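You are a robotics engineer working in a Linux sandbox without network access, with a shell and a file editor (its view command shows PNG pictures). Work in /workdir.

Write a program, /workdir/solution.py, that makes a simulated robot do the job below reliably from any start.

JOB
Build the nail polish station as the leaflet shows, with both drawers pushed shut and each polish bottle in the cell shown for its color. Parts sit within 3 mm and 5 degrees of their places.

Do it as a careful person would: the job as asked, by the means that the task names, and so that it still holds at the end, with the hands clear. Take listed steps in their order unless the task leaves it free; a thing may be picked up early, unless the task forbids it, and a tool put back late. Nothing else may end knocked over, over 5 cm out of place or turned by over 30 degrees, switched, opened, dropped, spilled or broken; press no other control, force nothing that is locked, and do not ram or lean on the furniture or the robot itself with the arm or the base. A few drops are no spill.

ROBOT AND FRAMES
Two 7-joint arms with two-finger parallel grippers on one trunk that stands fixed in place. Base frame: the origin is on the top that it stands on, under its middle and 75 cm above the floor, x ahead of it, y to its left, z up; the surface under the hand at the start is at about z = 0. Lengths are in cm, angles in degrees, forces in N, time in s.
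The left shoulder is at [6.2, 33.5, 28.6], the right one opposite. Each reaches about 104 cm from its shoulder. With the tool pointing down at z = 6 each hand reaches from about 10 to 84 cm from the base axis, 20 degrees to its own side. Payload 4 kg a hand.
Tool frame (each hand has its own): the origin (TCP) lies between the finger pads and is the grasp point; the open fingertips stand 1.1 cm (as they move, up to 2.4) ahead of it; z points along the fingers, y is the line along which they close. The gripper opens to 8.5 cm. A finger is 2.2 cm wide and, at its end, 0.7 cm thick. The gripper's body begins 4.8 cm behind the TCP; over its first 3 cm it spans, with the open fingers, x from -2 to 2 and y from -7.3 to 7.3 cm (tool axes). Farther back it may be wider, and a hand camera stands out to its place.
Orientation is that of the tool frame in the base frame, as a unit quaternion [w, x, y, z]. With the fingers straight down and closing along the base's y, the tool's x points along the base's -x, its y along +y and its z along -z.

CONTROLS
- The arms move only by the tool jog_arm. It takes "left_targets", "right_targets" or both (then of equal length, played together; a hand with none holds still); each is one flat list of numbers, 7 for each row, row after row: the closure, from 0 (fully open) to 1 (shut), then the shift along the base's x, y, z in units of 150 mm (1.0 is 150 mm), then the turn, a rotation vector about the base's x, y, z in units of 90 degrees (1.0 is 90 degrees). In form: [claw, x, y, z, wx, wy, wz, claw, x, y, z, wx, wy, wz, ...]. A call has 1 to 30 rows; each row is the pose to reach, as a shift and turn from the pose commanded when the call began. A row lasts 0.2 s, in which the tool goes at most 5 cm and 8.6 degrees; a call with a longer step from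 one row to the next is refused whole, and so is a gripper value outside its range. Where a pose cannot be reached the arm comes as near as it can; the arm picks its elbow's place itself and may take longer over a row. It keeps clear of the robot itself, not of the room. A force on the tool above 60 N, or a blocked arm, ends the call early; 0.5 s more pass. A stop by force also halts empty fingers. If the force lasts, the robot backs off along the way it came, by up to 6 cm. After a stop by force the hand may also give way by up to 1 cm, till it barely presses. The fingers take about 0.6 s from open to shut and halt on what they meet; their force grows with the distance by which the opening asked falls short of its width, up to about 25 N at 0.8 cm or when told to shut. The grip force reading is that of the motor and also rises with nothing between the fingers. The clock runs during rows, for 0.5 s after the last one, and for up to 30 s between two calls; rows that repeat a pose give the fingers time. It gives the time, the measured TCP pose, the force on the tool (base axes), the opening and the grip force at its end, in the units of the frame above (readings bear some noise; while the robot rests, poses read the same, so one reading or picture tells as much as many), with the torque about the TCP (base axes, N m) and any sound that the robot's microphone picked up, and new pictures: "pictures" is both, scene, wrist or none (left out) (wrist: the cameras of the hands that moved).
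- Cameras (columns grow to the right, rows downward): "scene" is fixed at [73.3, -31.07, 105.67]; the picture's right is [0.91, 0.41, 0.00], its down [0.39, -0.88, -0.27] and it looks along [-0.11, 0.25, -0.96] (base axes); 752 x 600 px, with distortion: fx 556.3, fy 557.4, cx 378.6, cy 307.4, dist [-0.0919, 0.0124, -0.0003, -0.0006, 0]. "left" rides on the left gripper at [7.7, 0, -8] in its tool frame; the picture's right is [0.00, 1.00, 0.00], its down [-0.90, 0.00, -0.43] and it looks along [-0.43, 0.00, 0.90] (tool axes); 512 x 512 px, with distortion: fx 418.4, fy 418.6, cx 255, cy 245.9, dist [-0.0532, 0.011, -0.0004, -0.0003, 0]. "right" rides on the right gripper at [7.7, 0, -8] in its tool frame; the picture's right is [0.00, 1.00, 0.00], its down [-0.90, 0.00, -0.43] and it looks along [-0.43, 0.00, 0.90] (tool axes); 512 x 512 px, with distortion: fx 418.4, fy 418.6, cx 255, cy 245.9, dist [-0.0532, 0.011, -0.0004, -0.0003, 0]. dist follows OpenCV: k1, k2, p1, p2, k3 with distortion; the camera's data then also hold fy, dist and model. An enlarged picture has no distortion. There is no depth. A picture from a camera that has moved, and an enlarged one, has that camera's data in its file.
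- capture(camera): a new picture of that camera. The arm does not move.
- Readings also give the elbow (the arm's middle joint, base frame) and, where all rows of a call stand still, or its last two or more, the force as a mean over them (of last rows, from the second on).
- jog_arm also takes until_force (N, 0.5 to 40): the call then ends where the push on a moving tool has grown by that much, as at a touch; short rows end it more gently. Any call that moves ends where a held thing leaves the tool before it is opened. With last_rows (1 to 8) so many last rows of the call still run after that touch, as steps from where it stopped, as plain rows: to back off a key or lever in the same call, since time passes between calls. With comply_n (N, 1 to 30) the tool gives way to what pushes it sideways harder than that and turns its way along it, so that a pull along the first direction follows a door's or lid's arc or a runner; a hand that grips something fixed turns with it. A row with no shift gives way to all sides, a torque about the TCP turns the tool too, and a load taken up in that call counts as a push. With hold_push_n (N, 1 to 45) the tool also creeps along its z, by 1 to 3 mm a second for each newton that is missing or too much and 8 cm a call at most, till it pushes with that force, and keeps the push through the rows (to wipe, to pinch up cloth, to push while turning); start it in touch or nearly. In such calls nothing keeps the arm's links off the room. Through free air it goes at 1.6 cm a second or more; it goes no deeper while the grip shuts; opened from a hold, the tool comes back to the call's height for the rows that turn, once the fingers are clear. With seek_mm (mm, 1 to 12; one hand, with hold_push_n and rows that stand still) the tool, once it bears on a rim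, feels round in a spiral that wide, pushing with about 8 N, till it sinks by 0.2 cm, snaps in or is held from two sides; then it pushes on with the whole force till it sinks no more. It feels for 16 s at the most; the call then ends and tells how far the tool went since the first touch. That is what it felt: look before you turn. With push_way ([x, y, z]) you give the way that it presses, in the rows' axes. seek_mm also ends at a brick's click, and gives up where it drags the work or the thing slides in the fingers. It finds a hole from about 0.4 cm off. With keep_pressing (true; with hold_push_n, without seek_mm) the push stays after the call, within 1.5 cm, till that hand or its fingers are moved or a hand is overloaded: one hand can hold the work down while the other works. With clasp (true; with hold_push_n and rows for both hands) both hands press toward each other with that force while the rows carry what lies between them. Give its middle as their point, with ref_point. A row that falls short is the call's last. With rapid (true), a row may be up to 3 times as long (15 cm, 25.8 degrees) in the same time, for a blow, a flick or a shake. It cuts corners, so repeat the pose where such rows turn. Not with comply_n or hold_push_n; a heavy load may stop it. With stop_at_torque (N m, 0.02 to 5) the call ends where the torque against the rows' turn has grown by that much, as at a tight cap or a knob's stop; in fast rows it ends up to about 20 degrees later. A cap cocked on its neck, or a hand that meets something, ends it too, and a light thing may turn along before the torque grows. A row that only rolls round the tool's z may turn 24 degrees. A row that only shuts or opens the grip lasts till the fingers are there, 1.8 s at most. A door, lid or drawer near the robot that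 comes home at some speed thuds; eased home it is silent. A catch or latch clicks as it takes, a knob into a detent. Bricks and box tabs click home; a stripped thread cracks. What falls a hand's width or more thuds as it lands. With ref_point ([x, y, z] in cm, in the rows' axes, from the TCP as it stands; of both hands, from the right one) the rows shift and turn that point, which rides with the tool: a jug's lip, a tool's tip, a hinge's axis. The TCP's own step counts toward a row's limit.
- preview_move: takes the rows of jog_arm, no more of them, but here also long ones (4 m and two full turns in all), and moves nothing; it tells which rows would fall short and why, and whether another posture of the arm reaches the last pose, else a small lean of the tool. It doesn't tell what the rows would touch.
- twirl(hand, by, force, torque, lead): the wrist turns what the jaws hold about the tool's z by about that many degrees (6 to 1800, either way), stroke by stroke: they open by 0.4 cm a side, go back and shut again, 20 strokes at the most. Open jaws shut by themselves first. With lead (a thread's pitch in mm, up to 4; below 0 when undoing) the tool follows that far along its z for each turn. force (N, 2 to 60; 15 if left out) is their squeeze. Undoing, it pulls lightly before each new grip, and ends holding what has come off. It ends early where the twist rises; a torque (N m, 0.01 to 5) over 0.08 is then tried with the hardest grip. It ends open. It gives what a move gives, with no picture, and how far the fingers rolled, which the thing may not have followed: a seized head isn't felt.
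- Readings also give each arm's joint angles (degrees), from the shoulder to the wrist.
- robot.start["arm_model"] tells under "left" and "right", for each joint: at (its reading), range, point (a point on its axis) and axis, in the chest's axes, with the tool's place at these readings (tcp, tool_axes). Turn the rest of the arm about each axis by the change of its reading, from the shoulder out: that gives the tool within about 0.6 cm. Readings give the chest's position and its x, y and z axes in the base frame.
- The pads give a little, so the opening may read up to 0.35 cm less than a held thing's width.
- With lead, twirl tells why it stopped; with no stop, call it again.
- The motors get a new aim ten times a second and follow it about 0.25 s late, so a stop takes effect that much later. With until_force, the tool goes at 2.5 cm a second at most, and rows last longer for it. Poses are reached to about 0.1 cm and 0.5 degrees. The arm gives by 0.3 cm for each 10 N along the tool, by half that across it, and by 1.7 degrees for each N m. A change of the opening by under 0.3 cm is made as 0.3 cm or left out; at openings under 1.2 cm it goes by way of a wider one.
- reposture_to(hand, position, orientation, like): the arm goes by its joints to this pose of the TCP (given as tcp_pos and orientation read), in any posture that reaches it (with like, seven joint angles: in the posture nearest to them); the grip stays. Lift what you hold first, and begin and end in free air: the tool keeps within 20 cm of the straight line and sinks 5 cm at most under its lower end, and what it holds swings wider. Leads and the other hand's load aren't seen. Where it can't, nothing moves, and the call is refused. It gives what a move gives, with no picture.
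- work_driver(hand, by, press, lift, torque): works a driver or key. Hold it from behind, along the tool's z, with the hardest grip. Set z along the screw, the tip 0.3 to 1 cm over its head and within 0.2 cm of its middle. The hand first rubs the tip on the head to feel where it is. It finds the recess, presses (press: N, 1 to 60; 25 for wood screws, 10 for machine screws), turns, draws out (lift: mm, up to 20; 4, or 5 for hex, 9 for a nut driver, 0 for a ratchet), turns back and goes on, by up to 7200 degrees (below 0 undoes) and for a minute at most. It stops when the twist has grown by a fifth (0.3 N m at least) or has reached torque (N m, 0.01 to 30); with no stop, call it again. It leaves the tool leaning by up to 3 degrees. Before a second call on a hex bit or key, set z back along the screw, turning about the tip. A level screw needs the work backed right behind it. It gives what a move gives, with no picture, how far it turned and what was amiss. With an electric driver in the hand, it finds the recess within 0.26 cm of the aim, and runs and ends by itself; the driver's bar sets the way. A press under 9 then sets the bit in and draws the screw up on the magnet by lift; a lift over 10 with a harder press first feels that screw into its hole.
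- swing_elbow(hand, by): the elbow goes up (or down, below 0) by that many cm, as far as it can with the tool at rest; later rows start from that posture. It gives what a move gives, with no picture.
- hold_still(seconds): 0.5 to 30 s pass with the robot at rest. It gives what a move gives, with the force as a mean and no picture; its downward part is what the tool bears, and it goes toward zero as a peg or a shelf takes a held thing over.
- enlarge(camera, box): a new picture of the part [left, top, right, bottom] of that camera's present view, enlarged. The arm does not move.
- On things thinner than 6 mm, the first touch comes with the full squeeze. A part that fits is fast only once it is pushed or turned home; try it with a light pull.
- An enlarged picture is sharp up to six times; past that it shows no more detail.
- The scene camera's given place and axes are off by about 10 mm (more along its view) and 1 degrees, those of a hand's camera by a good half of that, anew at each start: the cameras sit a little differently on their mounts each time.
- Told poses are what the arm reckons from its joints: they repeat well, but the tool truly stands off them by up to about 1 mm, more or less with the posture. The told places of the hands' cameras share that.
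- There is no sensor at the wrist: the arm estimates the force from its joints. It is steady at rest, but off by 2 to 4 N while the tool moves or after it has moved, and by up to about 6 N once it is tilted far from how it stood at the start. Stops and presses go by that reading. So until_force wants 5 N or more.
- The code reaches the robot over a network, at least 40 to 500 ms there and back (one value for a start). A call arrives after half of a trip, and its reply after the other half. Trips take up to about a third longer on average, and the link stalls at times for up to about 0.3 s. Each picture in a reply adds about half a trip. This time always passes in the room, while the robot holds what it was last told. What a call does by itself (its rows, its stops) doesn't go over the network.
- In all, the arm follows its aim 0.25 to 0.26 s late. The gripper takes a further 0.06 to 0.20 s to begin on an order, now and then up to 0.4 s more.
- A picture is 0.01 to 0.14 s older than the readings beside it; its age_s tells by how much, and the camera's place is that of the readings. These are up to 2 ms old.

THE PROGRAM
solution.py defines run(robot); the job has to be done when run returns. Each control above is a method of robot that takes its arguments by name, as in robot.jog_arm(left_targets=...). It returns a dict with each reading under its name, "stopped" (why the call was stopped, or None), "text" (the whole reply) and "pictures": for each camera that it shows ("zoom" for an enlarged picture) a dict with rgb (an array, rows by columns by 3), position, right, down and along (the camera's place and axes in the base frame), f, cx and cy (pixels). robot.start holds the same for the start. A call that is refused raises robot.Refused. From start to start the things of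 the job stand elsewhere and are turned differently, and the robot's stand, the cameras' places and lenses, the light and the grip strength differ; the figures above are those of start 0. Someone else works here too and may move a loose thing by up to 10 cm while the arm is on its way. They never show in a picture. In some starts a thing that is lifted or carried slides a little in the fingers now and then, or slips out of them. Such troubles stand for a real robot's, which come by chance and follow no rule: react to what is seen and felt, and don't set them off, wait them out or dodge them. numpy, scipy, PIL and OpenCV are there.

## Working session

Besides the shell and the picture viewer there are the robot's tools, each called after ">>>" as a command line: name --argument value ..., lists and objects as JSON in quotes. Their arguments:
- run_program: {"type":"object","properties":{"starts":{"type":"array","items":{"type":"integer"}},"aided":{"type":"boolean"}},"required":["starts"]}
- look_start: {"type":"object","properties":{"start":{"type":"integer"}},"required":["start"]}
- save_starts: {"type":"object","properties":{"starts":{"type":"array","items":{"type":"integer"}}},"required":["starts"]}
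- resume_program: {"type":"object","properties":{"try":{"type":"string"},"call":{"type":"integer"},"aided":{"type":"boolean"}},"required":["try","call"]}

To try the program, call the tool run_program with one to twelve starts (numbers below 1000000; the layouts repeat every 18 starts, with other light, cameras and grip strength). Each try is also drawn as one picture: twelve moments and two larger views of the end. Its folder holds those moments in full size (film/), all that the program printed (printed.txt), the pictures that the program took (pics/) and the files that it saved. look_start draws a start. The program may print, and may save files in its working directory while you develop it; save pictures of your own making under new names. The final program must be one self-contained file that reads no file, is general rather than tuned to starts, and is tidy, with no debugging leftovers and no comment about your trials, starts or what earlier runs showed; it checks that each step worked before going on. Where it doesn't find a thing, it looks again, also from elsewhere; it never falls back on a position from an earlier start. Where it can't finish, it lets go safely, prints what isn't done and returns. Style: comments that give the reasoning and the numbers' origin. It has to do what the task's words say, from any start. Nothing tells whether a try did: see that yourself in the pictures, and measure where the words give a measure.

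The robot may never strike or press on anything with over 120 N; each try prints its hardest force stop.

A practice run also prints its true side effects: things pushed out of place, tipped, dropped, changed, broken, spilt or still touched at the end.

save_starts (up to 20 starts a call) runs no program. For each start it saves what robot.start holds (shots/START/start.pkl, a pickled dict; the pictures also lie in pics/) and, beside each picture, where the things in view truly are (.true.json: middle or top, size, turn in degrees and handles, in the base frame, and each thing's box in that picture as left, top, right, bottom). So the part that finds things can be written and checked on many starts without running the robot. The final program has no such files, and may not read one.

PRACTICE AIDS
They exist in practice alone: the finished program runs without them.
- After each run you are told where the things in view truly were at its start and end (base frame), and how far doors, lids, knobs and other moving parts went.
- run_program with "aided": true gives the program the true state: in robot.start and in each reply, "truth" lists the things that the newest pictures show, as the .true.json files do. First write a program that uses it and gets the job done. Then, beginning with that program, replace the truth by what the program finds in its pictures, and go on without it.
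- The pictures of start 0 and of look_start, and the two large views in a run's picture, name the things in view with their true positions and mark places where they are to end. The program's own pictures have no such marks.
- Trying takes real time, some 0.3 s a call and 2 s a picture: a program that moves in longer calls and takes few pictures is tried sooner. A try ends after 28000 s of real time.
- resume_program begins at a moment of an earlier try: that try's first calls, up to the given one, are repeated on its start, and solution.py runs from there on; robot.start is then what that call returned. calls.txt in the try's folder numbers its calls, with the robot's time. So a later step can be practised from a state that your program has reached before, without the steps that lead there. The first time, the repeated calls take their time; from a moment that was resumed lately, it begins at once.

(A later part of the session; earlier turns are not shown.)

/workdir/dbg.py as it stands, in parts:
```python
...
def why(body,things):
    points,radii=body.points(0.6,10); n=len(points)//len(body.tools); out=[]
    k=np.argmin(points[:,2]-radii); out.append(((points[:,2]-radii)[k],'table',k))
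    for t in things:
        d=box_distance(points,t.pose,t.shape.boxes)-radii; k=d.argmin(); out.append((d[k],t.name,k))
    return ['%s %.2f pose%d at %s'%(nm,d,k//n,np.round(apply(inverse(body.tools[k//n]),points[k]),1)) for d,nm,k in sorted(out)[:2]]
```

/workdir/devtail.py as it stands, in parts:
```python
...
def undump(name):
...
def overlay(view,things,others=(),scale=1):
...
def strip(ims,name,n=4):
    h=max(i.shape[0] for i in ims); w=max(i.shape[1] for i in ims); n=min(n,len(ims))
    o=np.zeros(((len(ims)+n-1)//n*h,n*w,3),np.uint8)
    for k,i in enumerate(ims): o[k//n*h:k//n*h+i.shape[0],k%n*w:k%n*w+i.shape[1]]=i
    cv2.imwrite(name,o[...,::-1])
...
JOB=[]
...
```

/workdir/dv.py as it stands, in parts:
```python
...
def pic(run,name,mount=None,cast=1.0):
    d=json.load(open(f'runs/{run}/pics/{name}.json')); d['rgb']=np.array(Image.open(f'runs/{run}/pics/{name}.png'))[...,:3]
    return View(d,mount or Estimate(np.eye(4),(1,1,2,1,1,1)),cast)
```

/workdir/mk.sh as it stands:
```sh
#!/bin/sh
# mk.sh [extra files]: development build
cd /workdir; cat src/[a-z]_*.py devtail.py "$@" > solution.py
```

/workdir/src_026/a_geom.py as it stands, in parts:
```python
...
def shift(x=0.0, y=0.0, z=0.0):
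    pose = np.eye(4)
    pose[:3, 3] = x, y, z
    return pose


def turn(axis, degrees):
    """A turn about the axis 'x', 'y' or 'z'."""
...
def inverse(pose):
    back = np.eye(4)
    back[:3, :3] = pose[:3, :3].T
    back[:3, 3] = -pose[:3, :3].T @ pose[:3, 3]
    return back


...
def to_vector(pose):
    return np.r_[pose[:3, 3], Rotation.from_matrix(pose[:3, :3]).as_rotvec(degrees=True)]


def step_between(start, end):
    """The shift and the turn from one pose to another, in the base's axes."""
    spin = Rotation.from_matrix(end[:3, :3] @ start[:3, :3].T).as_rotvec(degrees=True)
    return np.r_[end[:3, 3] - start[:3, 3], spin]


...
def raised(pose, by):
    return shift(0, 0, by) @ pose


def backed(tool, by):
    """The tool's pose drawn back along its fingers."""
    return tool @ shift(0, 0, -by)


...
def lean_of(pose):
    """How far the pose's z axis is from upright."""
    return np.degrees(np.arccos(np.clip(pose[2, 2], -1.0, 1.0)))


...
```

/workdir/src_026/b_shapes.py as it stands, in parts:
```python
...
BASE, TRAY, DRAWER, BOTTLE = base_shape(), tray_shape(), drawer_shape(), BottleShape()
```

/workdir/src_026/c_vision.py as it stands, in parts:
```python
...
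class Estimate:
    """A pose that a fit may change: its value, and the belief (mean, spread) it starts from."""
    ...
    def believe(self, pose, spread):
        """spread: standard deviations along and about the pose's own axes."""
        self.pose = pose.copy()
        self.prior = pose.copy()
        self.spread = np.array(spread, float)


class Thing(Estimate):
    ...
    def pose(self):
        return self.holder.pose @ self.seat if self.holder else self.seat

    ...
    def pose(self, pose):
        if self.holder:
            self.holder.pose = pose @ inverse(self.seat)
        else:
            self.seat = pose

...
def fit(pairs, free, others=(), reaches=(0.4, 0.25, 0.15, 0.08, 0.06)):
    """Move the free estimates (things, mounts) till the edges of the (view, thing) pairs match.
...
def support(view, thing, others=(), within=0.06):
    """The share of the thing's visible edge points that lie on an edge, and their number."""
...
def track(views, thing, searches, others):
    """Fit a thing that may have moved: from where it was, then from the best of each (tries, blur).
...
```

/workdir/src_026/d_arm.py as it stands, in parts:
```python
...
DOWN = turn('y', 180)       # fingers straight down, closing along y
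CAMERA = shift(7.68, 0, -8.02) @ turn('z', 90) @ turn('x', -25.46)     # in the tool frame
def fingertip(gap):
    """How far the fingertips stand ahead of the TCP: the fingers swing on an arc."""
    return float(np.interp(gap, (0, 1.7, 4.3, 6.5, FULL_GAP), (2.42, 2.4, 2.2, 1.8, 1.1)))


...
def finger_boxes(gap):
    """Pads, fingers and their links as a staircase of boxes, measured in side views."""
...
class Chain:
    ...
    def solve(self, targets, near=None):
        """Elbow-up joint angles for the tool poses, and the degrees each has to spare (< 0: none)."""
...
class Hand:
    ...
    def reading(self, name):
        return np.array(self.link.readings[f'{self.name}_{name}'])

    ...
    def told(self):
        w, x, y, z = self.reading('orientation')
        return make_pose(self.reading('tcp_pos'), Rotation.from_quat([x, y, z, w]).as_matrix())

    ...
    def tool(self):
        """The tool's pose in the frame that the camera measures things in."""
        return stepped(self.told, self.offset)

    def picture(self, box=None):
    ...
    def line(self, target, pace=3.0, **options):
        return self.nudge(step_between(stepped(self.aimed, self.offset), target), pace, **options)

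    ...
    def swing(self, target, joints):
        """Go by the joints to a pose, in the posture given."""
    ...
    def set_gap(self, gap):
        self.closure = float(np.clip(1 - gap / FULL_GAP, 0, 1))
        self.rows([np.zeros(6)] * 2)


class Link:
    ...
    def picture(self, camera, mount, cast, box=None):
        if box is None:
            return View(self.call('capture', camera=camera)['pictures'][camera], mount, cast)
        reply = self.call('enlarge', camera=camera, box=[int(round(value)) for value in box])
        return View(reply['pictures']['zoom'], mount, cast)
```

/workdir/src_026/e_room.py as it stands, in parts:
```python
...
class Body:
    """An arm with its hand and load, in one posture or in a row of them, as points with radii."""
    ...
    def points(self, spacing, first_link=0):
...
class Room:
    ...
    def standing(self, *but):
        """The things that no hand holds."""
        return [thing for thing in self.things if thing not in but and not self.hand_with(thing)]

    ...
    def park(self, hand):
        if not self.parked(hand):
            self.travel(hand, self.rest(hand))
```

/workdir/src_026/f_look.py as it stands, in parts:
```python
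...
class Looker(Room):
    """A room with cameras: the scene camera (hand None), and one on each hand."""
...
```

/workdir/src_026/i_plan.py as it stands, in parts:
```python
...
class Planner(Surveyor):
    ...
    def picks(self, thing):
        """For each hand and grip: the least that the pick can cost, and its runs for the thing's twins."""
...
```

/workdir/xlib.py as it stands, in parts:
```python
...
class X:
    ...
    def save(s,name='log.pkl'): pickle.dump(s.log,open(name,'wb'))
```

View /workdir/runs/026_start5/tr/003_calibrate.jpg

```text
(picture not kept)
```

```bash
cd /workdir && cat dv.py dbg.py; sed -n 150,190p runs/026_start7/trace.txt | cut -c1-200; ls runs/026_start7/pics | tail -75 | head -16 | tr '\n' ' '; grep -n calibrate runs/026_start*/trace.txt | cut -c1-200
```

```text
# offline: sources + devtail in one namespace
import glob, sys
for _f in sorted(glob.glob('/workdir/src/[a-z]_*.py'))+['/workdir/devtail.py']: exec(compile(open(_f).read(),_f,'exec'))
def TRACE(*a,**k): pass
import json
from PIL import Image
def pic(run,name,mount=None,cast=1.0):
    d=json.load(open(f'runs/{run}/pics/{name}.json')); d['rgb']=np.array(Image.open(f'runs/{run}/pics/{name}.png'))[...,:3]
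    return View(d,mount or Estimate(np.eye(4),(1,1,2,1,1,1)),cast)
exec(open('dv.py').read())
def why(body,things):
    points,radii=body.points(0.6,10); n=len(points)//len(body.tools); out=[]
    k=np.argmin(points[:,2]-radii); out.append(((points[:,2]-radii)[k],'table',k))
    for t in things:
        d=box_distance(points,t.pose,t.shape.boxes)-radii; k=d.argmin(); out.append((d[k],t.name,k))
    return ['%s %.2f pose%d at %s'%(nm,d,k//n,np.round(apply(inverse(body.tools[k//n]),points[k]),1)) for d,nm,k in sorted(out)[:2]]
150 c168 t309 home long panel 0.1 -0.1 [-0.03 0.01 -0.05 -0.32 0.33 0.36]
151 c172 t314 verify long panel 0.09 0.03 [-0.06 -0 0.03 0.46 -0.03 -0.1]
152 c172 t314 confirm base [0.95 0.93] [456 489]
153 c172 t314 confirm long panel [0.94 0.99] [194 161]
154 c172 t314 CK  4 the long panel
155 c172 t314 plan tray right [-0 4.42 4.01 0 180 0] 0 0.49
156 c178 t328 settle tray 0.98 532
157 c178 t328 approach tray 0.34 0.39
158 c180 t330 settle tray 0.96 307
159 c180 t330 approach tray 0.39 0.3
160 c182 t334 grip tray 2.84 2.85
161 c188 t349 measure tray [0.05 -0.01 0.01 -0.31 0.07 -0.35] [-0.02 0.02 -0.01 0.07 -0.02 -0.09]
162 c188 t349 confirm tray [0.99 0.97] [180 596]
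163 c188 t349 confirm base [0 0.91] [0 255]
164 c189 t352 CK  over tray
165 c197 t364 measure tray [0.04 -0 -0.01 -0.5 -0.19 -0.37] [-0.09 0.05 -0.05 0.08 -0.06 -0.05]
166 c197 t364 confirm tray [0.99 0.99 0.94] [180 569 555]
167 c197 t364 confirm base [0 0.97 0.91] [0 153 193]
168 c199 t368 lower tray 0.0 0.03 [-1.4 -1.5 4.7] None
169 c201 t368 measure tray [0.04 0 -0 -0.62 -0.15 -0.42] [-0.01 -0.01 -0.02 0.01 -0.02 -0.03]
170 c201 t368 confirm tray [0.99 0.98] [180 570]
171 c201 t368 confirm base [0 1] [0 124]
172 c201 t368 home tray 0.12 0.05 [-0.08 0.01 0.02 0 -0.17 -0.18]
173 c205 t374 verify tray 0.12 0.03 [-0.08 0.02 0 0.03 -0.15 -0.19]
174 c205 t374 confirm base [0 0.98] [0 124]
175 c205 t374 confirm tray [0.98 0.98] [496 680]
176 c205 t374 CK  5 the tray
177 c205 t374 plan drawer left [-3.8 -2.9 3.92 -127.28 127.28 0] 0 0.27
178 c209 t380 settle drawer 0.96 287
179 c209 t380 approach drawer 0.12 0.6
180 c211 t382 settle drawer 0.94 247
181 c211 t382 approach drawer 0.16 0.61
182 c213 t386 grip drawer 0.41 0.4
183 c222 t402 measure drawer [0.01 -0.02 -0.04 0.08 -0.31 -0.24] [0.12 0.13 0.04 -0.02 0.12 0.08]
184 c222 t402 confirm drawer [0.89 0.94] [104 288]
185 c222 t402 confirm base [0 0.42] [0 525]
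186 c223 t402 trouble  the base is not where it should show in the pictures
187 c223 t402 CK  trouble
188 c229 t423 settle base 0.98 799
189 c235 t440 measure drawer [-0.05 -0.02 0.09 -0.03 5.97 -0.27] [0.14 0.11 0.04 -0.03 0.16 0.07]
190 c235 t440 confirm drawer [0.83 0.87] [104 291]
206_right.png 208_right.json 208_right.png 216_right.json 216_right.png 217_left.json 217_left.png 220_left.json 220_left.png 223_zoom.json 223_zoom.png 225_right.json 225_right.png 226_zoom.json 226_zoom.png 230_right.json runs/026_start1/trace.txt:3:3 c19 t50 calibrate base [0.04 -0.37 -1.15 0.06 0.28 0.83] [48.72 -4.68 0.07 0.17 0.08 70.3] [0 0 0.01 0.07 0.05 0.15] [0.93 0.93 0.91 0.96 0.92 0.92 0.93 0.94]
runs/026_start1/trace.txt:4:4 c29 t85 calibrate base [0.12 -0.49 -0.9 0.01 0.48 -0.04] [48.82 -4.82 -0.08 0.02 0.08 70.75] [0 0 0.01 0.07 0.04 0.12] [1 0.97 1 1 0.96 0.97 0.96 0.97]
runs/026_start2/trace.txt:3:3 c18 t43 calibrate base [-0.5 -0.32 0.4 0 0.74 -0.39] [54.4 -3.36 0.04 -0.2 -0.26 -164.04] [0 0 0.01 0.08 0.05 0.14] [1 1 1 0.98 0.95 0.95 0.95 0.93]
runs/026_start2/trace.txt:4:4 c28 t76 calibrate base [-0.3 -0.14 0.32 -0.05 -0.47 0.9] [54.26 -3.17 -0.01 -0.13 0.25 -165.11] [0 0 0.01 0.07 0.05 0.11] [0.98 1 1 1 0.98 1 1 1]
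runs/026_start3/trace.txt:3:3 c18 t46 calibrate base [0.17 -0.01 -0.1 0.02 -0.05 -0.09] [56.17 2.71 0.05 -0.2 0.14 -70.41] [0.01 0 0.01 0.06 0.04 0.14] [1 1 1 1 0.93 0.94 0.94 0.95]
runs/026_start3/trace.txt:4:4 c28 t79 calibrate base [-0.26 0.16 0.58 0.92 0.1 -0.04] [56.24 2.61 -0.04 -0.15 -0.01 -70.6] [0 0 0.01 0.06 0.05 0.15] [1 1 0.99 1 0.87 0.98 0.99 0.99]
runs/026_start4/trace.txt:3:3 c19 t48 calibrate base [-0.28 0.76 -1.34 -0.44 0.49 -0.02] [48.84 -4.92 0.09 0.11 0.03 25.51] [0 0 0.01 0.06 0.06 0.16] [1 0.95 1 1 0.92 0.92 0.92 0.92]
runs/026_start4/trace.txt:4:4 c29 t82 calibrate base [0.1 -0.01 -0.14 -0.06 0.48 -0.23] [48.78 -5.01 -0.09 -0.03 0 25.7] [0 0 0.01 0.06 0.05 0.11] [0.95 1 1 1 0.97 1 1 1]
runs/026_start5/trace.txt:3:3 c18 t53 calibrate base [0.1 0.68 -0.77 2.27 1.02 -0.84] [47.63 -3.45 -0.37 -0.37 0.22 92.37] [0.01 0.01 0.01 0.12 0.07 0.2] [0.44 0.83 0.93 0.68 0.25 0.22 0.35 0.35]
runs/026_start5/trace.txt:5:5 c29 t86 calibrate base [-0.09 0.38 -0.85 1.78 1.33 -0.54] [47.66 -3.42 -0.35 -0.78 0.69 92.03] [0.01 0 0.01 0.14 0.07 0.22] [0.44 0.96 0.92 0.62 0.24 0.26 0.36 0.24]
runs/026_start5/trace.txt:7:7 c40 t119 calibrate base [0.12 0.68 -0.78 2.26 0.97 -0.68] [47.63 -3.45 -0.35 -0.25 0.27 92.17] [0.01 0 0.01 0.12 0.07 0.2] [0.45 0.84 0.89 0.67 0.22 0.25 0.34 0.35]
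runs/026_start6/trace.txt:3:3 c18 t48 calibrate base [0.21 0.14 0.44 0.06 0.9 -0.49] [46.42 -1.24 -0.05 -0.39 0.38 35.8] [0 0.01 0.01 0.09 0.05 0.15] [0.97 0.94 1 0.65 0.98 1 1 1]
runs/026_start6/trace.txt:4:4 c28 t83 calibrate base [0.44 -0.33 0.21 0.01 0.4 0.1] [46.55 -1.21 0.01 -0.01 0.04 35.19] [0 0 0.01 0.06 0.05 0.12] [0.99 1 1 1 0.88 0.95 0.88 0.95]
runs/026_start7/trace.txt:3:3 c20 t46 calibrate base [0.2 0.08 0.65 0.12 1.14 -0.48] [57.85 -0.57 0.05 -0.1 -0.24 -151.74] [0 0 0.01 0.09 0.05 0.13] [1 0.98 1 0.87 1 1 0.97 0.98]
runs/026_start7/trace.txt:4:4 c30 t79 calibrate base [0.07 -0.25 -1.26 -0.27 -0.07 -0.83] [57.78 -0.43 -0.03 -0.15 -0.1 -151.81] [0 0 0.01 0.06 0.05 0.12] [0.89 1 1 1 0.92 0.92 0.92 0.92]
runs/026_start8/trace.txt:3:3 c18 t51 calibrate base [0.15 0.01 -0.01 -0.06 0.19 0.45] [47.44 -4.53 0.06 -0.03 0.12 -36.47] [0 0 0.01 0.06 0.05 0.12] [1 0.98 1 1 0.95 0.95 0.95 0.95]
runs/026_start8/trace.txt:4:4 c28 t87 calibrate base [-0.1 -0.29 0.87 0.62 -0.24 0.07] [47.31 -4.45 -0.03 -0.06 0.25 -36.77] [0 0 0.01 0.06 0.05 0.14] [0.98 1 0.99 1 0.97 1 1 1]
```

```bash
cd /workdir && ls runs/026_start7/pics | grep png | tr '\n' ' ' | cut -c600-; cat > t15.py <<'E'
exec(open('dv.py').read())
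job,_=undump('runs/026_start7/ck_205.pkl'); print(to_vector(job.base.pose))
job2,_=undump('runs/026_start7/ck_223.pkl'); print(to_vector(job2.base.pose))
job3,_=undump('runs/026_start7/ck_236.pkl'); print(to_vector(job3.base.pose))
for n in (30,44,60,100,140,172,189):
    import glob
print(sorted((int(f.split('_')[-1][:-4]),np.round(to_vector(undump(f)[0].base.pose),2).tolist()) for f in glob.glob('runs/026_start7/ck_*.pkl'))[:14])
E
python t15.py
```

```text
.png 109_scene.png 110_right.png 120_right.png 121_zoom.png 124_right.png 125_zoom.png 129_right.png 130_zoom.png 132_right.png 133_zoom.png 137_right.png 138_zoom.png 141_scene.png 142_right.png 151_right.png 152_zoom.png 155_right.png 156_zoom.png 160_right.png 161_zoom.png 163_right.png 164_zoom.png 168_right.png 169_zoom.png 172_scene.png 173_right.png 182_right.png 183_zoom.png 186_right.png 187_zoom.png 191_right.png 192_zoom.png 194_right.png 195_zoom.png 198_right.png 199_zoom.png 205_scene.png 206_right.png 208_right.png 216_right.png 217_left.png 220_left.png 223_zoom.png 225_right.png 226_zoom.png 230_right.png 231_zoom.png 234_right.png 235_zoom.png 238_scene.png 239_left.png 241_left.png 252_left.png 253_right.png 254_scene.png 260_zoom.png 266_left.png 267_right.png 268_scene.png 274_zoom.png 280_left.png 281_right.png 282_scene.png 288_zoom.png 294_left.png 295_right.png 296_scene.png 302_zoom.png 308_left.png 309_right.png 310_scene.png 316_zoom.png 322_left.png 323_right.png 324_scene.png 
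[58.29 -1.53 0.01 0.03 0.01 -151.29]
[58.26 -1.25 0.19 -0.59 -0.19 -151.4]
[58.3 -1.24 0.18 -0.5 -0.1 -151.4]
[(46, [57.78, -0.43, -0.03, -0.15, -0.1, -151.81]), (59, [57.78, -0.45, 0.01, -0.38, 0.27, -151.87]), (73, [57.8, -0.45, -0.0, -0.14, 0.21, -151.8]), (87, [58.35, -1.54, 0.03, -0.5, 0.22, -151.51]), (102, [58.34, -1.62, 0.04, -0.61, 0.24, -151.48]), (116, [58.38, -1.6, 0.02, -0.19, 0.21, -151.44]), (130, [58.32, -1.48, 0.0, -0.23, 0.62, -151.47]), (144, [58.31, -1.49, -0.01, -0.12, 0.52, -151.37]), (158, [58.34, -1.53, 0.01, -0.24, 0.11, -151.38]), (172, [58.31, -1.53, -0.0, -0.07, 0.59, -151.48]), (189, [58.33, -1.49, 0.04, -0.12, 0.01, -151.43]), (205, [58.29, -1.53, 0.01, 0.03, 0.01, -151.29]), (223, [58.26, -1.25, 0.19, -0.59, -0.19, -151.4]), (236, [58.3, -1.24, 0.18, -0.5, -0.1, -151.4])]
```

```bash
cd /workdir && cat > t15.py <<'E'
exec(open('dv.py').read())
job,_=undump('runs/026_start7/ck_205.pkl'); j2,_=undump('runs/026_start7/ck_223.pkl')
h=job.hands[1]; print(j2.hands[1].joints, j2.hands[1].told[:3,3], to_vector(h.mount.pose))
v=pic('026_start7','253_right',Estimate(h.mount.pose,[.15]*3+[.2]*3))
others=[t for t in j2.things if t.shape is DRAWER]+[t for t in job.things if t.shape is not DRAWER]
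v.blockers.append((v.told@inverse(CAMERA),finger_boxes(8.5)))
print(support(v,job.base,others,0.08)); a=overlay(v,[job.base],others,2)
v.mount.believe(v.mount.pose,[1]*3+[1]*3)
fit([(v,job.base)],[v.mount],others,(0.6,.4,.3,.2,.12,.08))
print(support(v,job.base,others,0.08),to_vector(inverse(h.mount.pose)@v.mount.pose)); b=overlay(v,[job.base],others,2)
strip([a,b],'v/a.jpg')
E
python t15.py; sed -n 72,104p runs/026_start7/trace.txt | cut -c1-180
```

```text
[64.6 19.1 4.4 109 51.9 29.3 -25] [43.01 8.15 25.19] [0.07 -0.25 -1.26 -0.27 -0.07 -0.83]
(0.37656903765690375, 717)
(0.7158774373259053, 718) [-0.25 0.46 -0.03 0.51 0.15 -0.18]
72 c83 t169 dragged short panel [-1.3 7 2.3] None
73 c87 t173 verify short panel 0.12 -0.09 [0.07 -0.09 -0.08 -0.44 0.05 0.1]
74 c87 t173 confirm base [1 1] [488 546]
75 c87 t173 confirm short panel [0.94 0.98] [115 124]
76 c87 t173 CK  1 room for the drawers
77 c87 t173 plan short panel right [2 0 5.41 0 180 0] 0 1.55
78 c91 t179 settle rack 0.99 763
79 c91 t179 approach short panel 0.06 0.09
80 c94 t185 grip short panel 0.61 0.6
81 c101 t194 measure short panel [-0.03 -0.04 -0.02 0.53 -0.44 -0.23] [-0.02 0.13 -0.02 0.03 -0.13 -0.04]
82 c101 t194 confirm short panel [1 0.93] [91 135]
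83 c101 t194 confirm base [0.89 1] [366 508]
84 c102 t196 CK  over short panel
85 c105 t198 measure short panel [-0.01 -0.01 0.06 -0.03 0.39 -0.52] [-0.03 0.09 -0.02 -0.03 -0.12 0]
86 c105 t198 confirm short panel [1 0.84] [92 135]
87 c105 t198 confirm base [0.98 0.99] [181 467]
88 c106 t205 feed short panel 1 [-0.1 0 0 0.03 5.14 -0.1] [0.5 0.1 1.7] None
89 c107 t211 feed short panel 1 [0.02 -0.01 -0.37 -0.22 -0.07 -0.31] [0.2 -1.2 1] None
90 c109 t211 measure short panel [0.02 -0.03 0.04 -0.07 0.55 -0.42] [0.02 0.03 -0 0.07 -0.04 -0.01]
91 c109 t211 confirm short panel [0.99 0.94] [84 90]
92 c109 t211 confirm base [0.99 0.99] [147 426]
93 c109 t211 home short panel 0.05 0.66 [-0.01 0 0.65 -0.04 0.12 -0.45]
94 c110 t213 lower short panel 0 -0.03 [0.7 -1.2 5.8] None
95 c112 t213 measure short panel [0.03 -0.02 0.03 -0.07 0.68 -0.36] [0.03 0.02 -0.01 0.03 -0.04 0.04]
96 c112 t213 confirm short panel [0.99 0.93] [80 83]
97 c112 t213 confirm base [1 0.99] [134 423]
98 c112 t213 home short panel 0.06 -0.05 [-0.02 0.02 -0.02 -0.24 0.37 -0.22]
99 c116 t218 verify short panel 0.08 -0.09 [0.06 0.03 -0.08 0.34 0.09 -0.22]
100 c116 t218 confirm base [0.9 0.92] [367 445]
101 c116 t218 confirm short panel [1 0.98] [125 124]
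102 c116 t218 CK  2 a short panel
103 c116 t218 plan short panel right [2.5 0 5.36 -0 -168 -0] 0 1.68
104 c120 t223 settle rack 0.97 462
```

View /workdir/v/a.jpg

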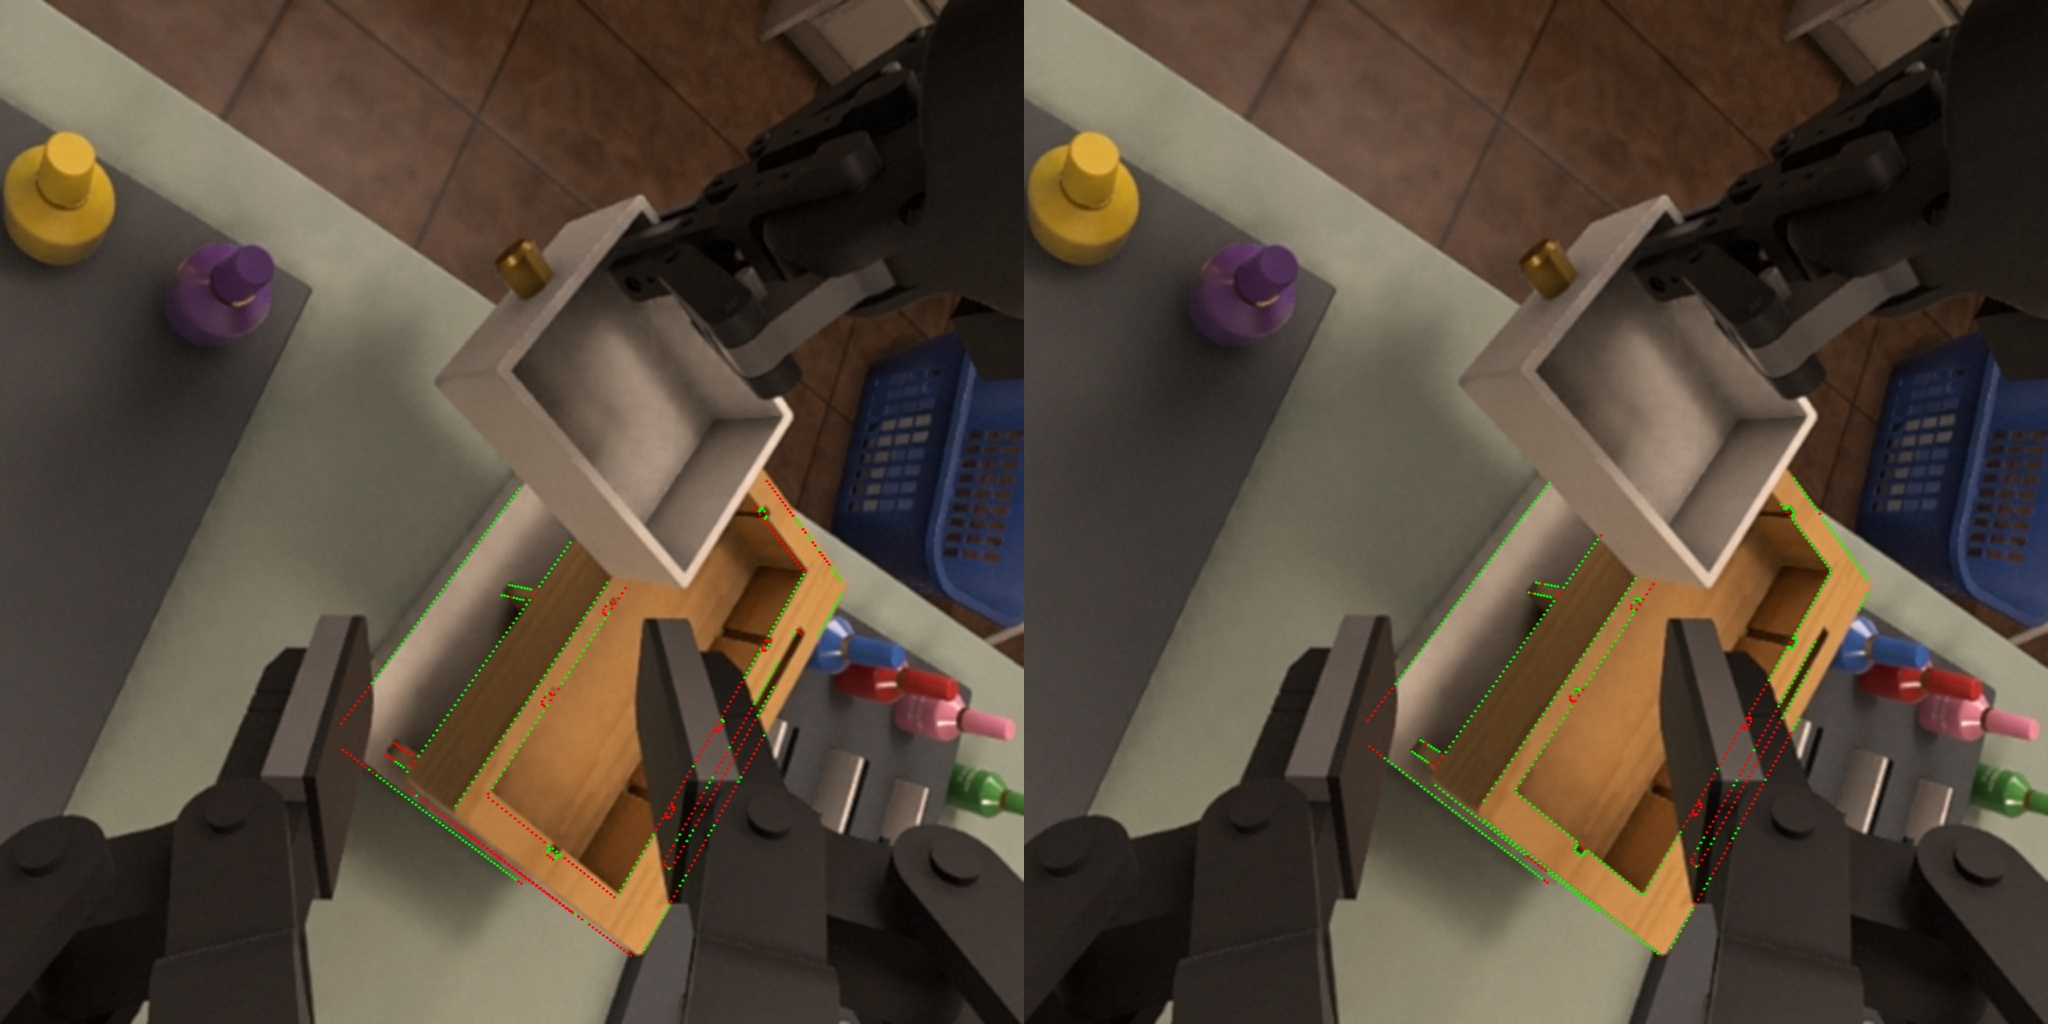

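```bash
cd /workdir/runs && tail -42 026_start3/trace.txt | head -24 | cut -c1-190; echo; grep -n -B6 -A3 "left the tool" 026_start2/trace.txt | cut -c1-190; tail -12 026_start2/trace.txt | cut -c1-150; grep -n -i "left the tool" 026_start*/calls.txt | cut -c1-250
```

```text
105 c117 t230 CK  2 a short panel
106 c117 t230 plan short panel right [-2.5 -0 5.36 -179.01 0 -18.82] 0 1.66
107 c121 t237 settle rack 0.88 406
108 c121 t237 approach short panel 0.04 0.33
109 c124 t243 grip short panel 0.0 0.6
110 c127 t247 trouble  the fingers missed the short panel
111 c127 t247 CK  trouble
112 c132 t263 settle base 0.98 745
113 c132 t263 plan short panel right [2.5 0 5.36 -0 -168 -0] 1 1.69
114 c136 t269 settle rack 0.88 405
115 c136 t269 approach short panel 0.03 0.22
116 c139 t274 grip short panel 0.0 0.6
117 c142 t277 trouble  the fingers missed the short panel
118 c142 t277 CK  trouble
119 c145 t284 settle base 0.99 745
120 c145 t284 plan short panel right [2.5 0 5.36 -0 -168 -0] 1 1.66
121 c149 t290 settle rack 0.88 408
122 c149 t290 approach short panel 0.0 0.02
123 c152 t296 grip short panel 0.0 0.6
124 c155 t300 trouble  the fingers missed the short panel
125 c155 t300 CK  trouble
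126 c158 t306 settle base 0.98 745
127 c158 t306 plan short panel right [2.5 0 5.36 -0 -168 -0] 1 1.67
128 c162 t312 settle rack 0.85 420

148-148 c162 t298 plan tray right [-0 4.42 4.01 0 180 0] 0 0.39
149-149 c167 t309 settle tray 0.98 491
150-150 c167 t309 approach tray 0.34 0.76
151-151 c169 t311 settle tray 0.98 299
152-152 c169 t311 approach tray 0.38 1.94
153-153 c171 t315 grip tray 2.88 2.85
154:154 c173 t316 trouble  the right arm was stopped: stopped in row 5 (right hand): the held thing left the tool; the commanded pose is now the measured one
155-155 c173 t316 CK  trouble
156-156 c178 t326 settle base 0.95 802
157-157 c180 t326 settle tray 0.99 693
--
286-286 c369 t641 confirm short divider [1 1] [58 58]
287-287 c369 t641 CK  9 a short divider
288-288 c369 t641 plan short divider right [2.1 0 3.72 0 180 0] 0 1.4
289-289 c373 t646 settle rack 1.0 256
290-290 c373 t646 approach short divider 0.07 0.03
291-291 c376 t651 grip short divider 0.4 0.4
292:292 c378 t653 trouble  the right arm was stopped: stopped in row 6 (right hand): the held thing left the tool; the commanded pose is now the measured one
293-293 c378 t653 CK  trouble
294-294 c384 t666 settle base 0.94 1108
295-295 c386 t666 settle short divider 0.69 107
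294 c384 t666 settle base 0.94 1108
295 c386 t666 settle short divider 0.69 107
296 c387 t666 trouble  no grip on the short divider suits both where it is and where it goes
297 c387 t666 CK  trouble
298 c388 t666 trouble  no grip on the short divider suits both where it is and where it goes
299 c388 t666 CK  trouble
300 c389 t666 trouble  no grip on the short divider suits both where it is and where it goes
301 c389 t666 CK  trouble
302 c390 t666 trouble  no grip on the short divider suits both where it is and where it goes
303 c390 t666 CK  trouble
304 c391 t666 trouble  no grip on the short divider suits both where it is and where it goes
305 c391 t666 CK  trouble
```

```bash
cd /workdir/runs && grep -n -B7 -A8 "left the tool" 026_start3/trace.txt | cut -c1-190; ls 026_start3/tr | sed -n '/trouble/p' | head -3; ls 026_start2/tr | tail -9; grep -h -c "left the tool" 026_start*/trace.txt; sed -n '375,382p' 026_start2/calls.txt | cut -c1-300
```

```text
39-39 c44 t85 bottle pink bottle 0.0 0.84 0.9
40-40 c44 t85 bottle pink bottle 90.0 0.62 0.3
41-41 c44 t85 CK  survey
42-42 c44 t85 plan short panel right [0 -0 5.41 -180 0 0] 0 0.25
43-43 c48 t112 settle rack 0.99 695
44-44 c48 t112 approach short panel 0.18 0.38
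45-45 c51 t118 grip short panel 0.59 0.6
46:46 c53 t120 trouble  the right arm was stopped: stopped in row 6 (right hand): the held thing left the tool; the commanded pose is now the measured one
47-47 c53 t120 CK  trouble
48-48 c57 t127 settle base 1.0 644
49-49 c59 t127 settle short panel 0.98 47
50-50 c59 t127 plan short panel right [2.5 0 5.36 -0 -168 -0] 1 1.85
51-51 c63 t136 settle short panel 0.64 59
52-52 c63 t136 approach short panel 0.21 2.0
53-53 c65 t138 settle short panel 0.87 39
54-54 c65 t138 approach short panel 0.01 0.0
046_trouble.jpg
110_trouble.jpg
117_trouble.jpg
289_settle.jpg
292_trouble.jpg
294_settle.jpg
295_settle.jpg
296_trouble.jpg
298_trouble.jpg
300_trouble.jpg
302_trouble.jpg
304_trouble.jpg
0
2
1
0
0
0
0
0
375 650.5 s jog_arm
376 651.6 s jog_arm
377 653.2 s jog_arm
378 653.3 s capture
379 654.4 s jog_arm
380 656.7 s jog_arm
381 659.6 s reposture_to
382 662.5 s reposture_to
```

```bash
cd /workdir && cat cat.py; ls runs/026_start3/pics | grep png | sed -n '38,50p' | tr '\n' ' '; python - <<'E'
from PIL import Image
r='runs/026_start3/tr/';q='runs/026_start2/tr/'
ims=[Image.open(r+'046_trouble.jpg'),Image.open(r+'049_settle.jpg'),Image.open(r+'051_settle.jpg'),Image.open(q+'292_trouble.jpg'),Image.open(q+'295_settle.jpg'),Image.open(r+'107_settle.jpg')]
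o=Image.new('RGB',(1800,1000))
for k,i in enumerate(ims):
    i.thumbnail((600,500)) if max(i.size)>600 else None
    o.paste(i,(k%3*600,k//3*500))
o.save('v/a.jpg')
E
sed -n 54,64p runs/026_start3/trace.txt | cut -c1-150
```

```text
import sys
from PIL import Image
f=sys.argv[1:]; ims=[Image.open(n) for n in f]
W=1536 if len(ims)>2 else 1024
sc=0.75 if len(ims)>2 else 1
ims=[i.resize((int(i.width*sc),int(i.height*sc))) for i in ims]
x=y=h=0; pos=[]
for i in ims:
    if x+i.width>W and x: x=0;y+=h;h=0
    pos.append((x,y)); x+=i.width; h=max(h,i.height)
o=Image.new('RGB',(max(p[0]+i.width for p,i in zip(pos,ims)),y+h))
for p,i in zip(pos,ims): o.paste(i,p)
o.save('/workdir/v/a.jpg',quality=88)
080_right.png 090_right.png 091_zoom.png 095_right.png 096_zoom.png 100_right.png 101_zoom.png 103_right.png 105_zoom.png 108_right.png 109_zoom.png 113_scene.png 114_right.png 54 c65 t138 approach short panel 0.01 0.0
55 c67 t142 grip short panel 0.59 0.6
56 c74 t160 measure short panel [0.01 0 0.07 -0.4 0.39 -0.01] [-0.02 -0.01 0.13 -0.06 -0.1 0.13]
57 c74 t160 confirm short panel [0.96 0.99] [55 154]
58 c74 t160 confirm base [1 1] [518 642]
59 c75 t162 CK  over short panel
60 c78 t163 measure short panel [-0 0.01 0.05 -0.58 0.35 -0.13] [0.01 -0.02 -0.01 -0 0.01 0.1]
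61 c78 t163 confirm short panel [1 1] [52 148]
62 c78 t163 confirm base [1 1] [364 511]
63 c79 t171 feed short panel 1 [-0.09 0.03 0.02 0.25 5.12 -0.09] [0.3 -0.4 -0.1] None
64 c80 t177 feed short panel 1 [0.08 0.02 -0.39 0.08 -0.01 -0.05] [1 -0.2 0.6] None
```

View /workdir/v/a.jpg

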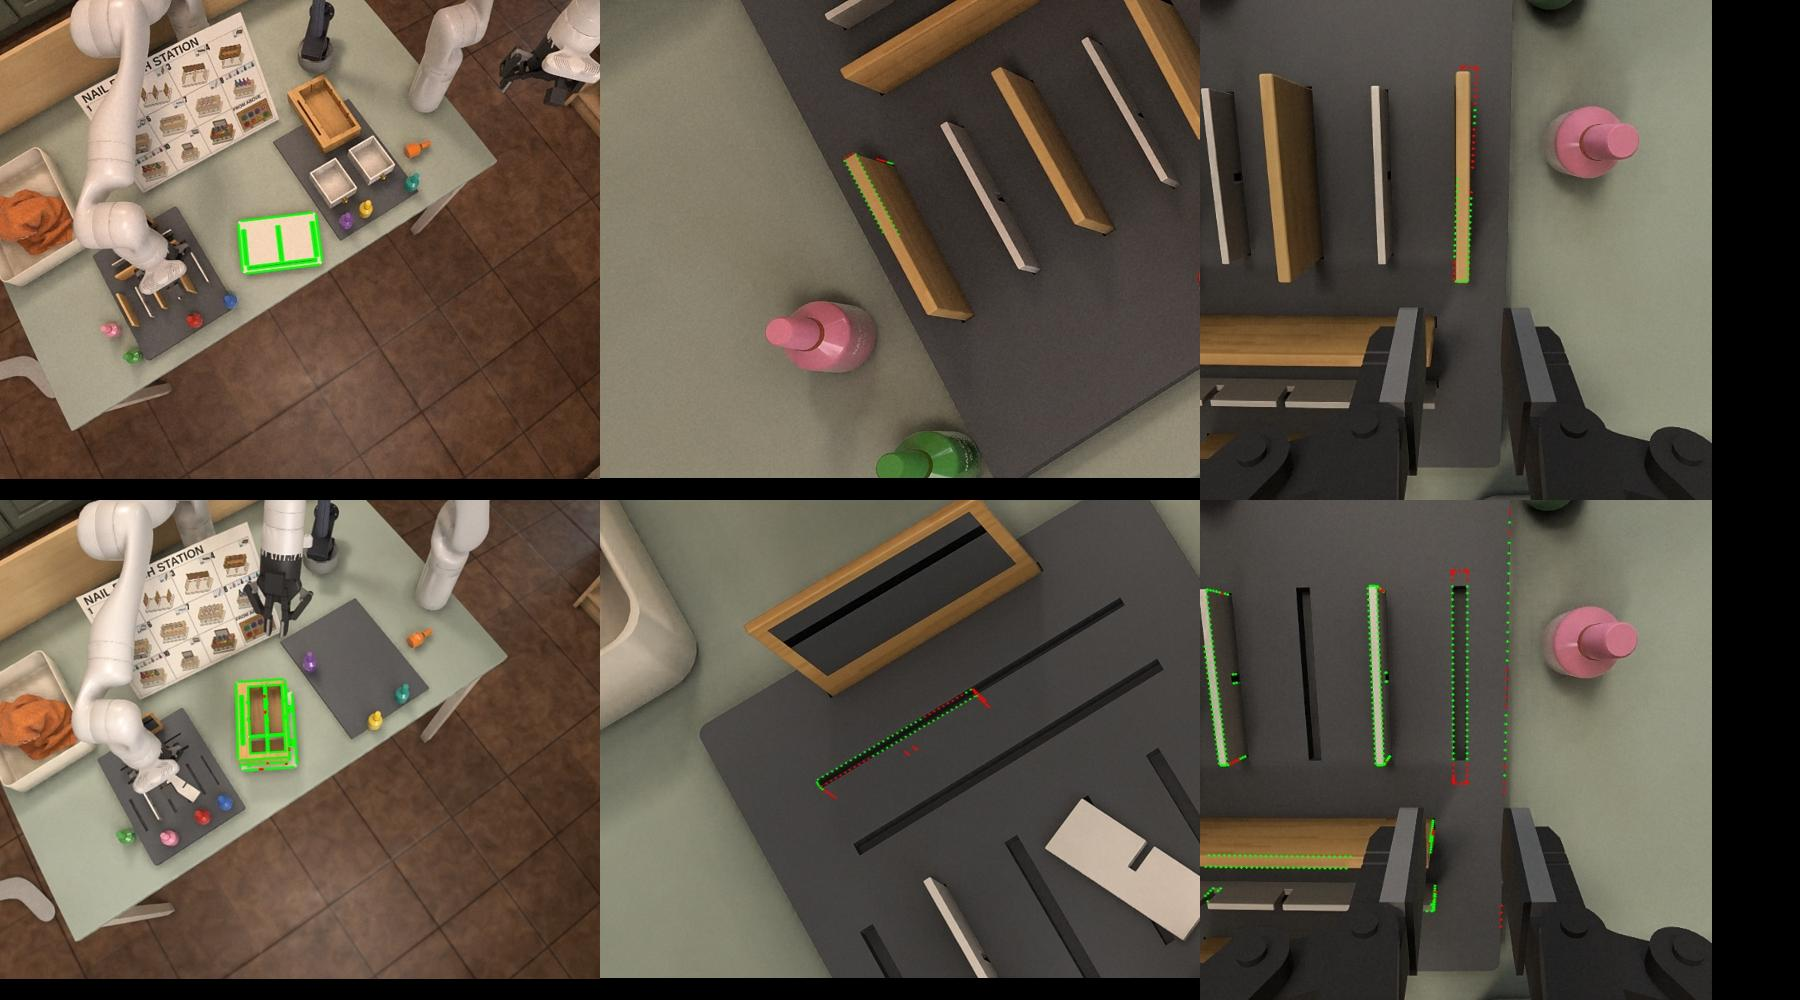

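```bash
cd /workdir
grep -n -E "trouble|plan (purple|teal)|CK  1[0-9]" runs/026_start1/trace.txt | cut -c1-150 | tail -24; ls runs/026_start1/ck_* | tail -3;  cat > t15.py <<'E'
exec(open('dbg.py').read())
import time
job,_=undump('runs/026_start1/ck_645.pkl'); b=job.bottles['purple']; print(to_vector(b.pose),lean_of(b.pose),b.pose[:3,2])
for t in job.standing(b):
    if np.linalg.norm(t.middle-b.middle)<t.radius+8: print(t.name,t.middle)
p=job.picks(b); print([(round(x[0],1),x[1].name) for x in p[:6]])
for least,hand,grip,(tools,joints,costs) in p[:5]:
    i=np.argmin(costs); print(to_vector(grip.tool),why(Body(hand,joints[i],tools[i],grip.opening),job.standing(b)))
E
python t15.py
```

```text
354:354 c442 t819 CK  11 a short divider
355:355 c443 t819 trouble  no grip on the teal bottle suits both where it is and where it goes
356:356 c443 t819 CK  trouble
357:357 c443 t819 plan teal bottle right [-1.47 0 1.46 0 70 0] 6 3.97
376:376 c464 t881 plan teal bottle right [-1.43 0 6.53 0 120 0] 3 6.89
401:401 c494 t929 CK  12 the teal bottle
437:437 c528 t981 CK  13 the blue bottle
438:438 c529 t981 trouble  no grip on the purple bottle suits both where it is and where it goes
439:439 c529 t981 CK  trouble
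440:440 c529 t981 plan purple bottle left [1.57 0 2 -0 -90 -0] 1 3.22
459:459 c553 t1046 trouble  no grip on the purple bottle suits both where it is and where it goes
460:460 c553 t1046 CK  trouble
461:461 c553 t1046 plan purple bottle left [1.57 0 2 -0 -90 -0] 1 3.02
480:480 c576 t1104 trouble  no grip on the purple bottle suits both where it is and where it goes
481:481 c576 t1104 CK  trouble
482:482 c576 t1104 plan purple bottle left [1.57 0 2 -0 -90 -0] 1 3.02
501:501 c599 t1164 trouble  no grip on the purple bottle suits both where it is and where it goes
502:502 c599 t1164 CK  trouble
503:503 c599 t1164 plan purple bottle left [1.57 0 2 -0 -90 -0] 1 3.02
522:522 c622 t1223 trouble  no grip on the purple bottle suits both where it is and where it goes
523:523 c622 t1223 CK  trouble
524:524 c622 t1223 plan purple bottle left [1.57 0 2 -0 -90 -0] 1 3.02
543:543 c645 t1281 trouble  no grip on the purple bottle suits both where it is and where it goes
544:544 c645 t1281 CK  trouble
runs/026_start1/ck_72.pkl
runs/026_start1/ck_85.pkl
runs/026_start1/ck_98.pkl
[31.06 3.68 2.42 93.52 50.28 -92.84] 90.42480688520294 [-0.55 -0.83 -0.01]
mast [0 0 55]
leaflet [29.86 -24.86 12.49]
base [47.55 -3.83 0.87]
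long panel [42.3 -2.02 3.48]
mat [31.3 15.06 0.44]
tray [47 -3.64 7.77]
[(np.float64(2.2), 'left'), (np.float64(2.2), 'left'), (np.float64(2.4), 'left'), (np.float64(2.5), 'left'), (np.float64(2.6), 'left'), (np.float64(2.7), 'left')]
[0.83 0 7.13 -0 -150 -0] ['leaflet -9.37 pose4 at [0 -0 -23.5]', 'mast -9.07 pose2 at [-31.8 10.4 -21.4]']
[1.06 0 6.97 -0 -140 -0] ['leaflet -7.48 pose3 at [-0 -0 -27.2]', 'arm foot -5.92 pose2 at [-0 -0 -31]']
[1.27 0 6.76 -0 -130 -0] ['leaflet -4.81 pose2 at [9.9 1.8 -11.1]', 'mast -3.71 pose2 at [-27.1 19.6 -29]']
[-1.06 0 6.97 0 140 0] ['leaflet -7.48 pose3 at [0 0 -27.2]', 'arm foot -5.91 pose2 at [0 0 -31]']
[1.43 0 6.53 -0 -120 -0] ['leaflet -2.58 pose3 at [9.9 1.8 -11.1]', 'mast -1.41 pose2 at [-24.6 17.1 -40.6]']
```

```bash
cd /workdir && cat > exp.py <<'E'
def run(robot):
    job=Looker(robot); JOB.append(job); L,R=job.hands
    for h in job.hands: h.line(raised(h.tool,max(40-h.tool[2,3],0)))
    job.park(L); job.park(R)
    # plate frame: x along robot x, z toward the left hand
    P=shift(48,0,26)@turn('x',-45)
    for k,(xa,ta,xb,tb) in enumerate(((-2.9,-24,2.1,24),(-2.9,0,2.1,0),(-1.5,-24,1.5,24))):
        best=None
        for fa in (0,180):
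          for fb in (0,180):
            A=P@shift(xa,-0.1,1.5)@turn('x',-90)@turn('y',ta)@turn('z',fa)@DOWN; A=backed(A,fingertip(3.0))
            B=P@shift(xb,0,1.3)@turn('y',tb)@turn('z',fb)@DOWN; B=backed(B,fingertip(0.4))
            (ja,),(sa,)=R.chain.solve(A); (jb,),(sb,)=L.chain.solve(B)
            pa,_=Body(R,ja,A,3.0).points(0.6); pb,_=Body(L,jb,B,2.0).points(0.6)
            d=cdist(pa,pb).min()
            if min(sa,sb)>5 and (best is None or d>best[0]): best=(d,A,B,ja,jb,fa,fb)
        if best is None: print('none',k); continue
        d,A,B,ja,jb,fa,fb=best; print(k,'model dist',round(d,2),fa,fb,A[:3,2],B[:3,2])
        R.set_gap(3.0); L.set_gap(2.0)
        print(R.swing(A,ja), L.swing(backed(B,12),jb))
        s=L.line(backed(B,4),1.5); print(s,step_between(L.tool,backed(B,4)))
        s=L.line(B,0.5,until_force=8); print(s,step_between(L.tool,B),L.reading('wrist_force'),step_between(R.tool,A))
        strip([job.picture().rgb[44:556,120:632],L.picture().rgb,R.picture().rgb],'ho%d.jpg'%k)
        print(R.line(backed(A,12),1.5),L.line(backed(B,12),1.5))
E
./mk.sh exp.py
```

```text
(no output)
```

>>> run_program --starts '[0]'

```text
start 0: the program ran to its end; ended at 19 s after 4 calls; force stops 0; side effects: none; picture: runs/027_start0/film.png
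truly, at the start (base frame, cm): station base middle [51.5, -2.4, 0.9], turned -82.0 degrees; short panel middle [51.8, -43.0, 3.1], turned 90.0 degrees; short panel middle [51.8, -35.0, 3.1], turned 90.0 degrees; short panel middle [51.8, -27.0, 3.1], turned 90.0 degrees; long panel middle [43.5, -33.0, 3.1], turned 90.0 degrees; bamboo tray middle [38.2, 23.0, 2.8], turned 90.0 degrees; small drawer middle [51.7, 17.0, 2.7], turned 90.0 degrees; small drawer middle [53.0, 36.7, 2.6], turned 6.0 degrees; long divider middle [39.5, -33.0, 1.9], turned 90.0 degrees; short divider middle [51.8, -39.0, 1.9], turned 90.0 degrees; short divider middle [51.8, -31.0, 1.9], turned 90.0 degrees; short divider middle [51.8, -23.0, 1.9], turned 90.0 degrees; polish bottle middle [61.1, -27.3, 4.8], turned -125.0 degrees; polish bottle middle [61.5, 32.0, 4.4], turned 90.0 degrees; polish bottle middle [61.5, 20.0, 4.4], turned 90.0 degrees; polish bottle middle [52.8, -49.7, 3.6], turned -80.0 degrees
truly, at the end (base frame, cm): station base middle [51.5, -2.4, 0.9], turned -82.0 degrees; short panel middle [51.8, -43.0, 3.1], turned 90.0 degrees; short panel middle [51.8, -35.0, 3.1], turned 90.0 degrees; short panel middle [51.8, -27.0, 3.1], turned 90.0 degrees; long panel middle [43.5, -33.0, 3.1], turned 90.0 degrees; bamboo tray middle [38.2, 23.0, 2.8], turned 90.0 degrees; small drawer middle [51.7, 17.0, 2.7], turned 90.0 degrees; small drawer middle [53.0, 36.7, 2.6], turned 6.0 degrees; long divider middle [39.5, -33.0, 1.9], turned 90.0 degrees; short divider middle [51.8, -39.0, 1.9], turned 90.0 degrees; short divider middle [51.8, -31.0, 1.9], turned 90.0 degrees; short divider middle [51.8, -23.0, 1.9], turned 90.0 degrees; polish bottle middle [61.1, -27.3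, 4.8], turned -125.0 degrees; polish bottle middle [61.5, 32.0, 4.4], turned 90.0 degrees; polish bottle middle [61.5, 20.0, 4.4], turned 90.0 degrees; polish bottle middle [52.8, -49.7, 3.6], turned -80.0 degrees
none 0
none 1
none 2
```

```bash
cd /workdir && sed -i "s/shift(xa,-0.1,1.5)@turn('x',-90)/shift(xa,0.1,1.5)@turn('x',90)/; s/if min(sa,sb)>5 and/print(sa,sb,d)\n            if min(sa,sb)>5 and/" exp.py && cat > t15.py <<'E'
exec(open('dbg.py').read())
job,_=undump('runs/026_start8/ck_828.pkl') if os.path.exists('runs/026_start8/ck_828.pkl') else undump(glob.glob('runs/026_start8/ck_*')[0]); L,R=job.hands
P=shift(48,0,26)@turn('x',-45)
for k,(xa,ta,xb,tb) in enumerate(((-2.9,-24,2.1,24),(-2.9,0,2.1,0),(-1.5,-24,1.5,24))):
    for fa in (0,180):
      for fb in (0,180):
        A=P@shift(xa,0.1,1.5)@turn('x',90)@turn('y',ta)@turn('z',fa)@DOWN; A=backed(A,fingertip(3.0))
        B=P@shift(xb,0,1.3)@turn('y',tb)@turn('z',fb)@DOWN; B=backed(B,fingertip(0.4))
        (ja,),(sa,)=R.chain.solve(A); (jb,),(sb,)=L.chain.solve(B)
        pa,_=Body(R,ja,A,3.0).points(0.6); pb,_=Body(L,jb,B,2.0).points(0.6)
        print(k,fa,fb,round(sa),round(sb),round(cdist(pa,pb).min(),2))
E
python t15.py; sed -i '/print(sa,sb,d)/d' exp.py; ./mk.sh exp.py
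```

```text
0 0 0 19 -1 3.31
0 0 180 19 27 3.31
0 180 0 19 -1 3.31
0 180 180 19 27 3.31
1 0 0 10 9 1.04
1 0 180 10 50 1.04
1 180 0 41 9 1.04
1 180 180 41 50 1.04
2 0 0 21 0 1.56
2 0 180 21 27 1.56
2 180 0 21 0 1.56
2 180 180 21 27 1.56
```

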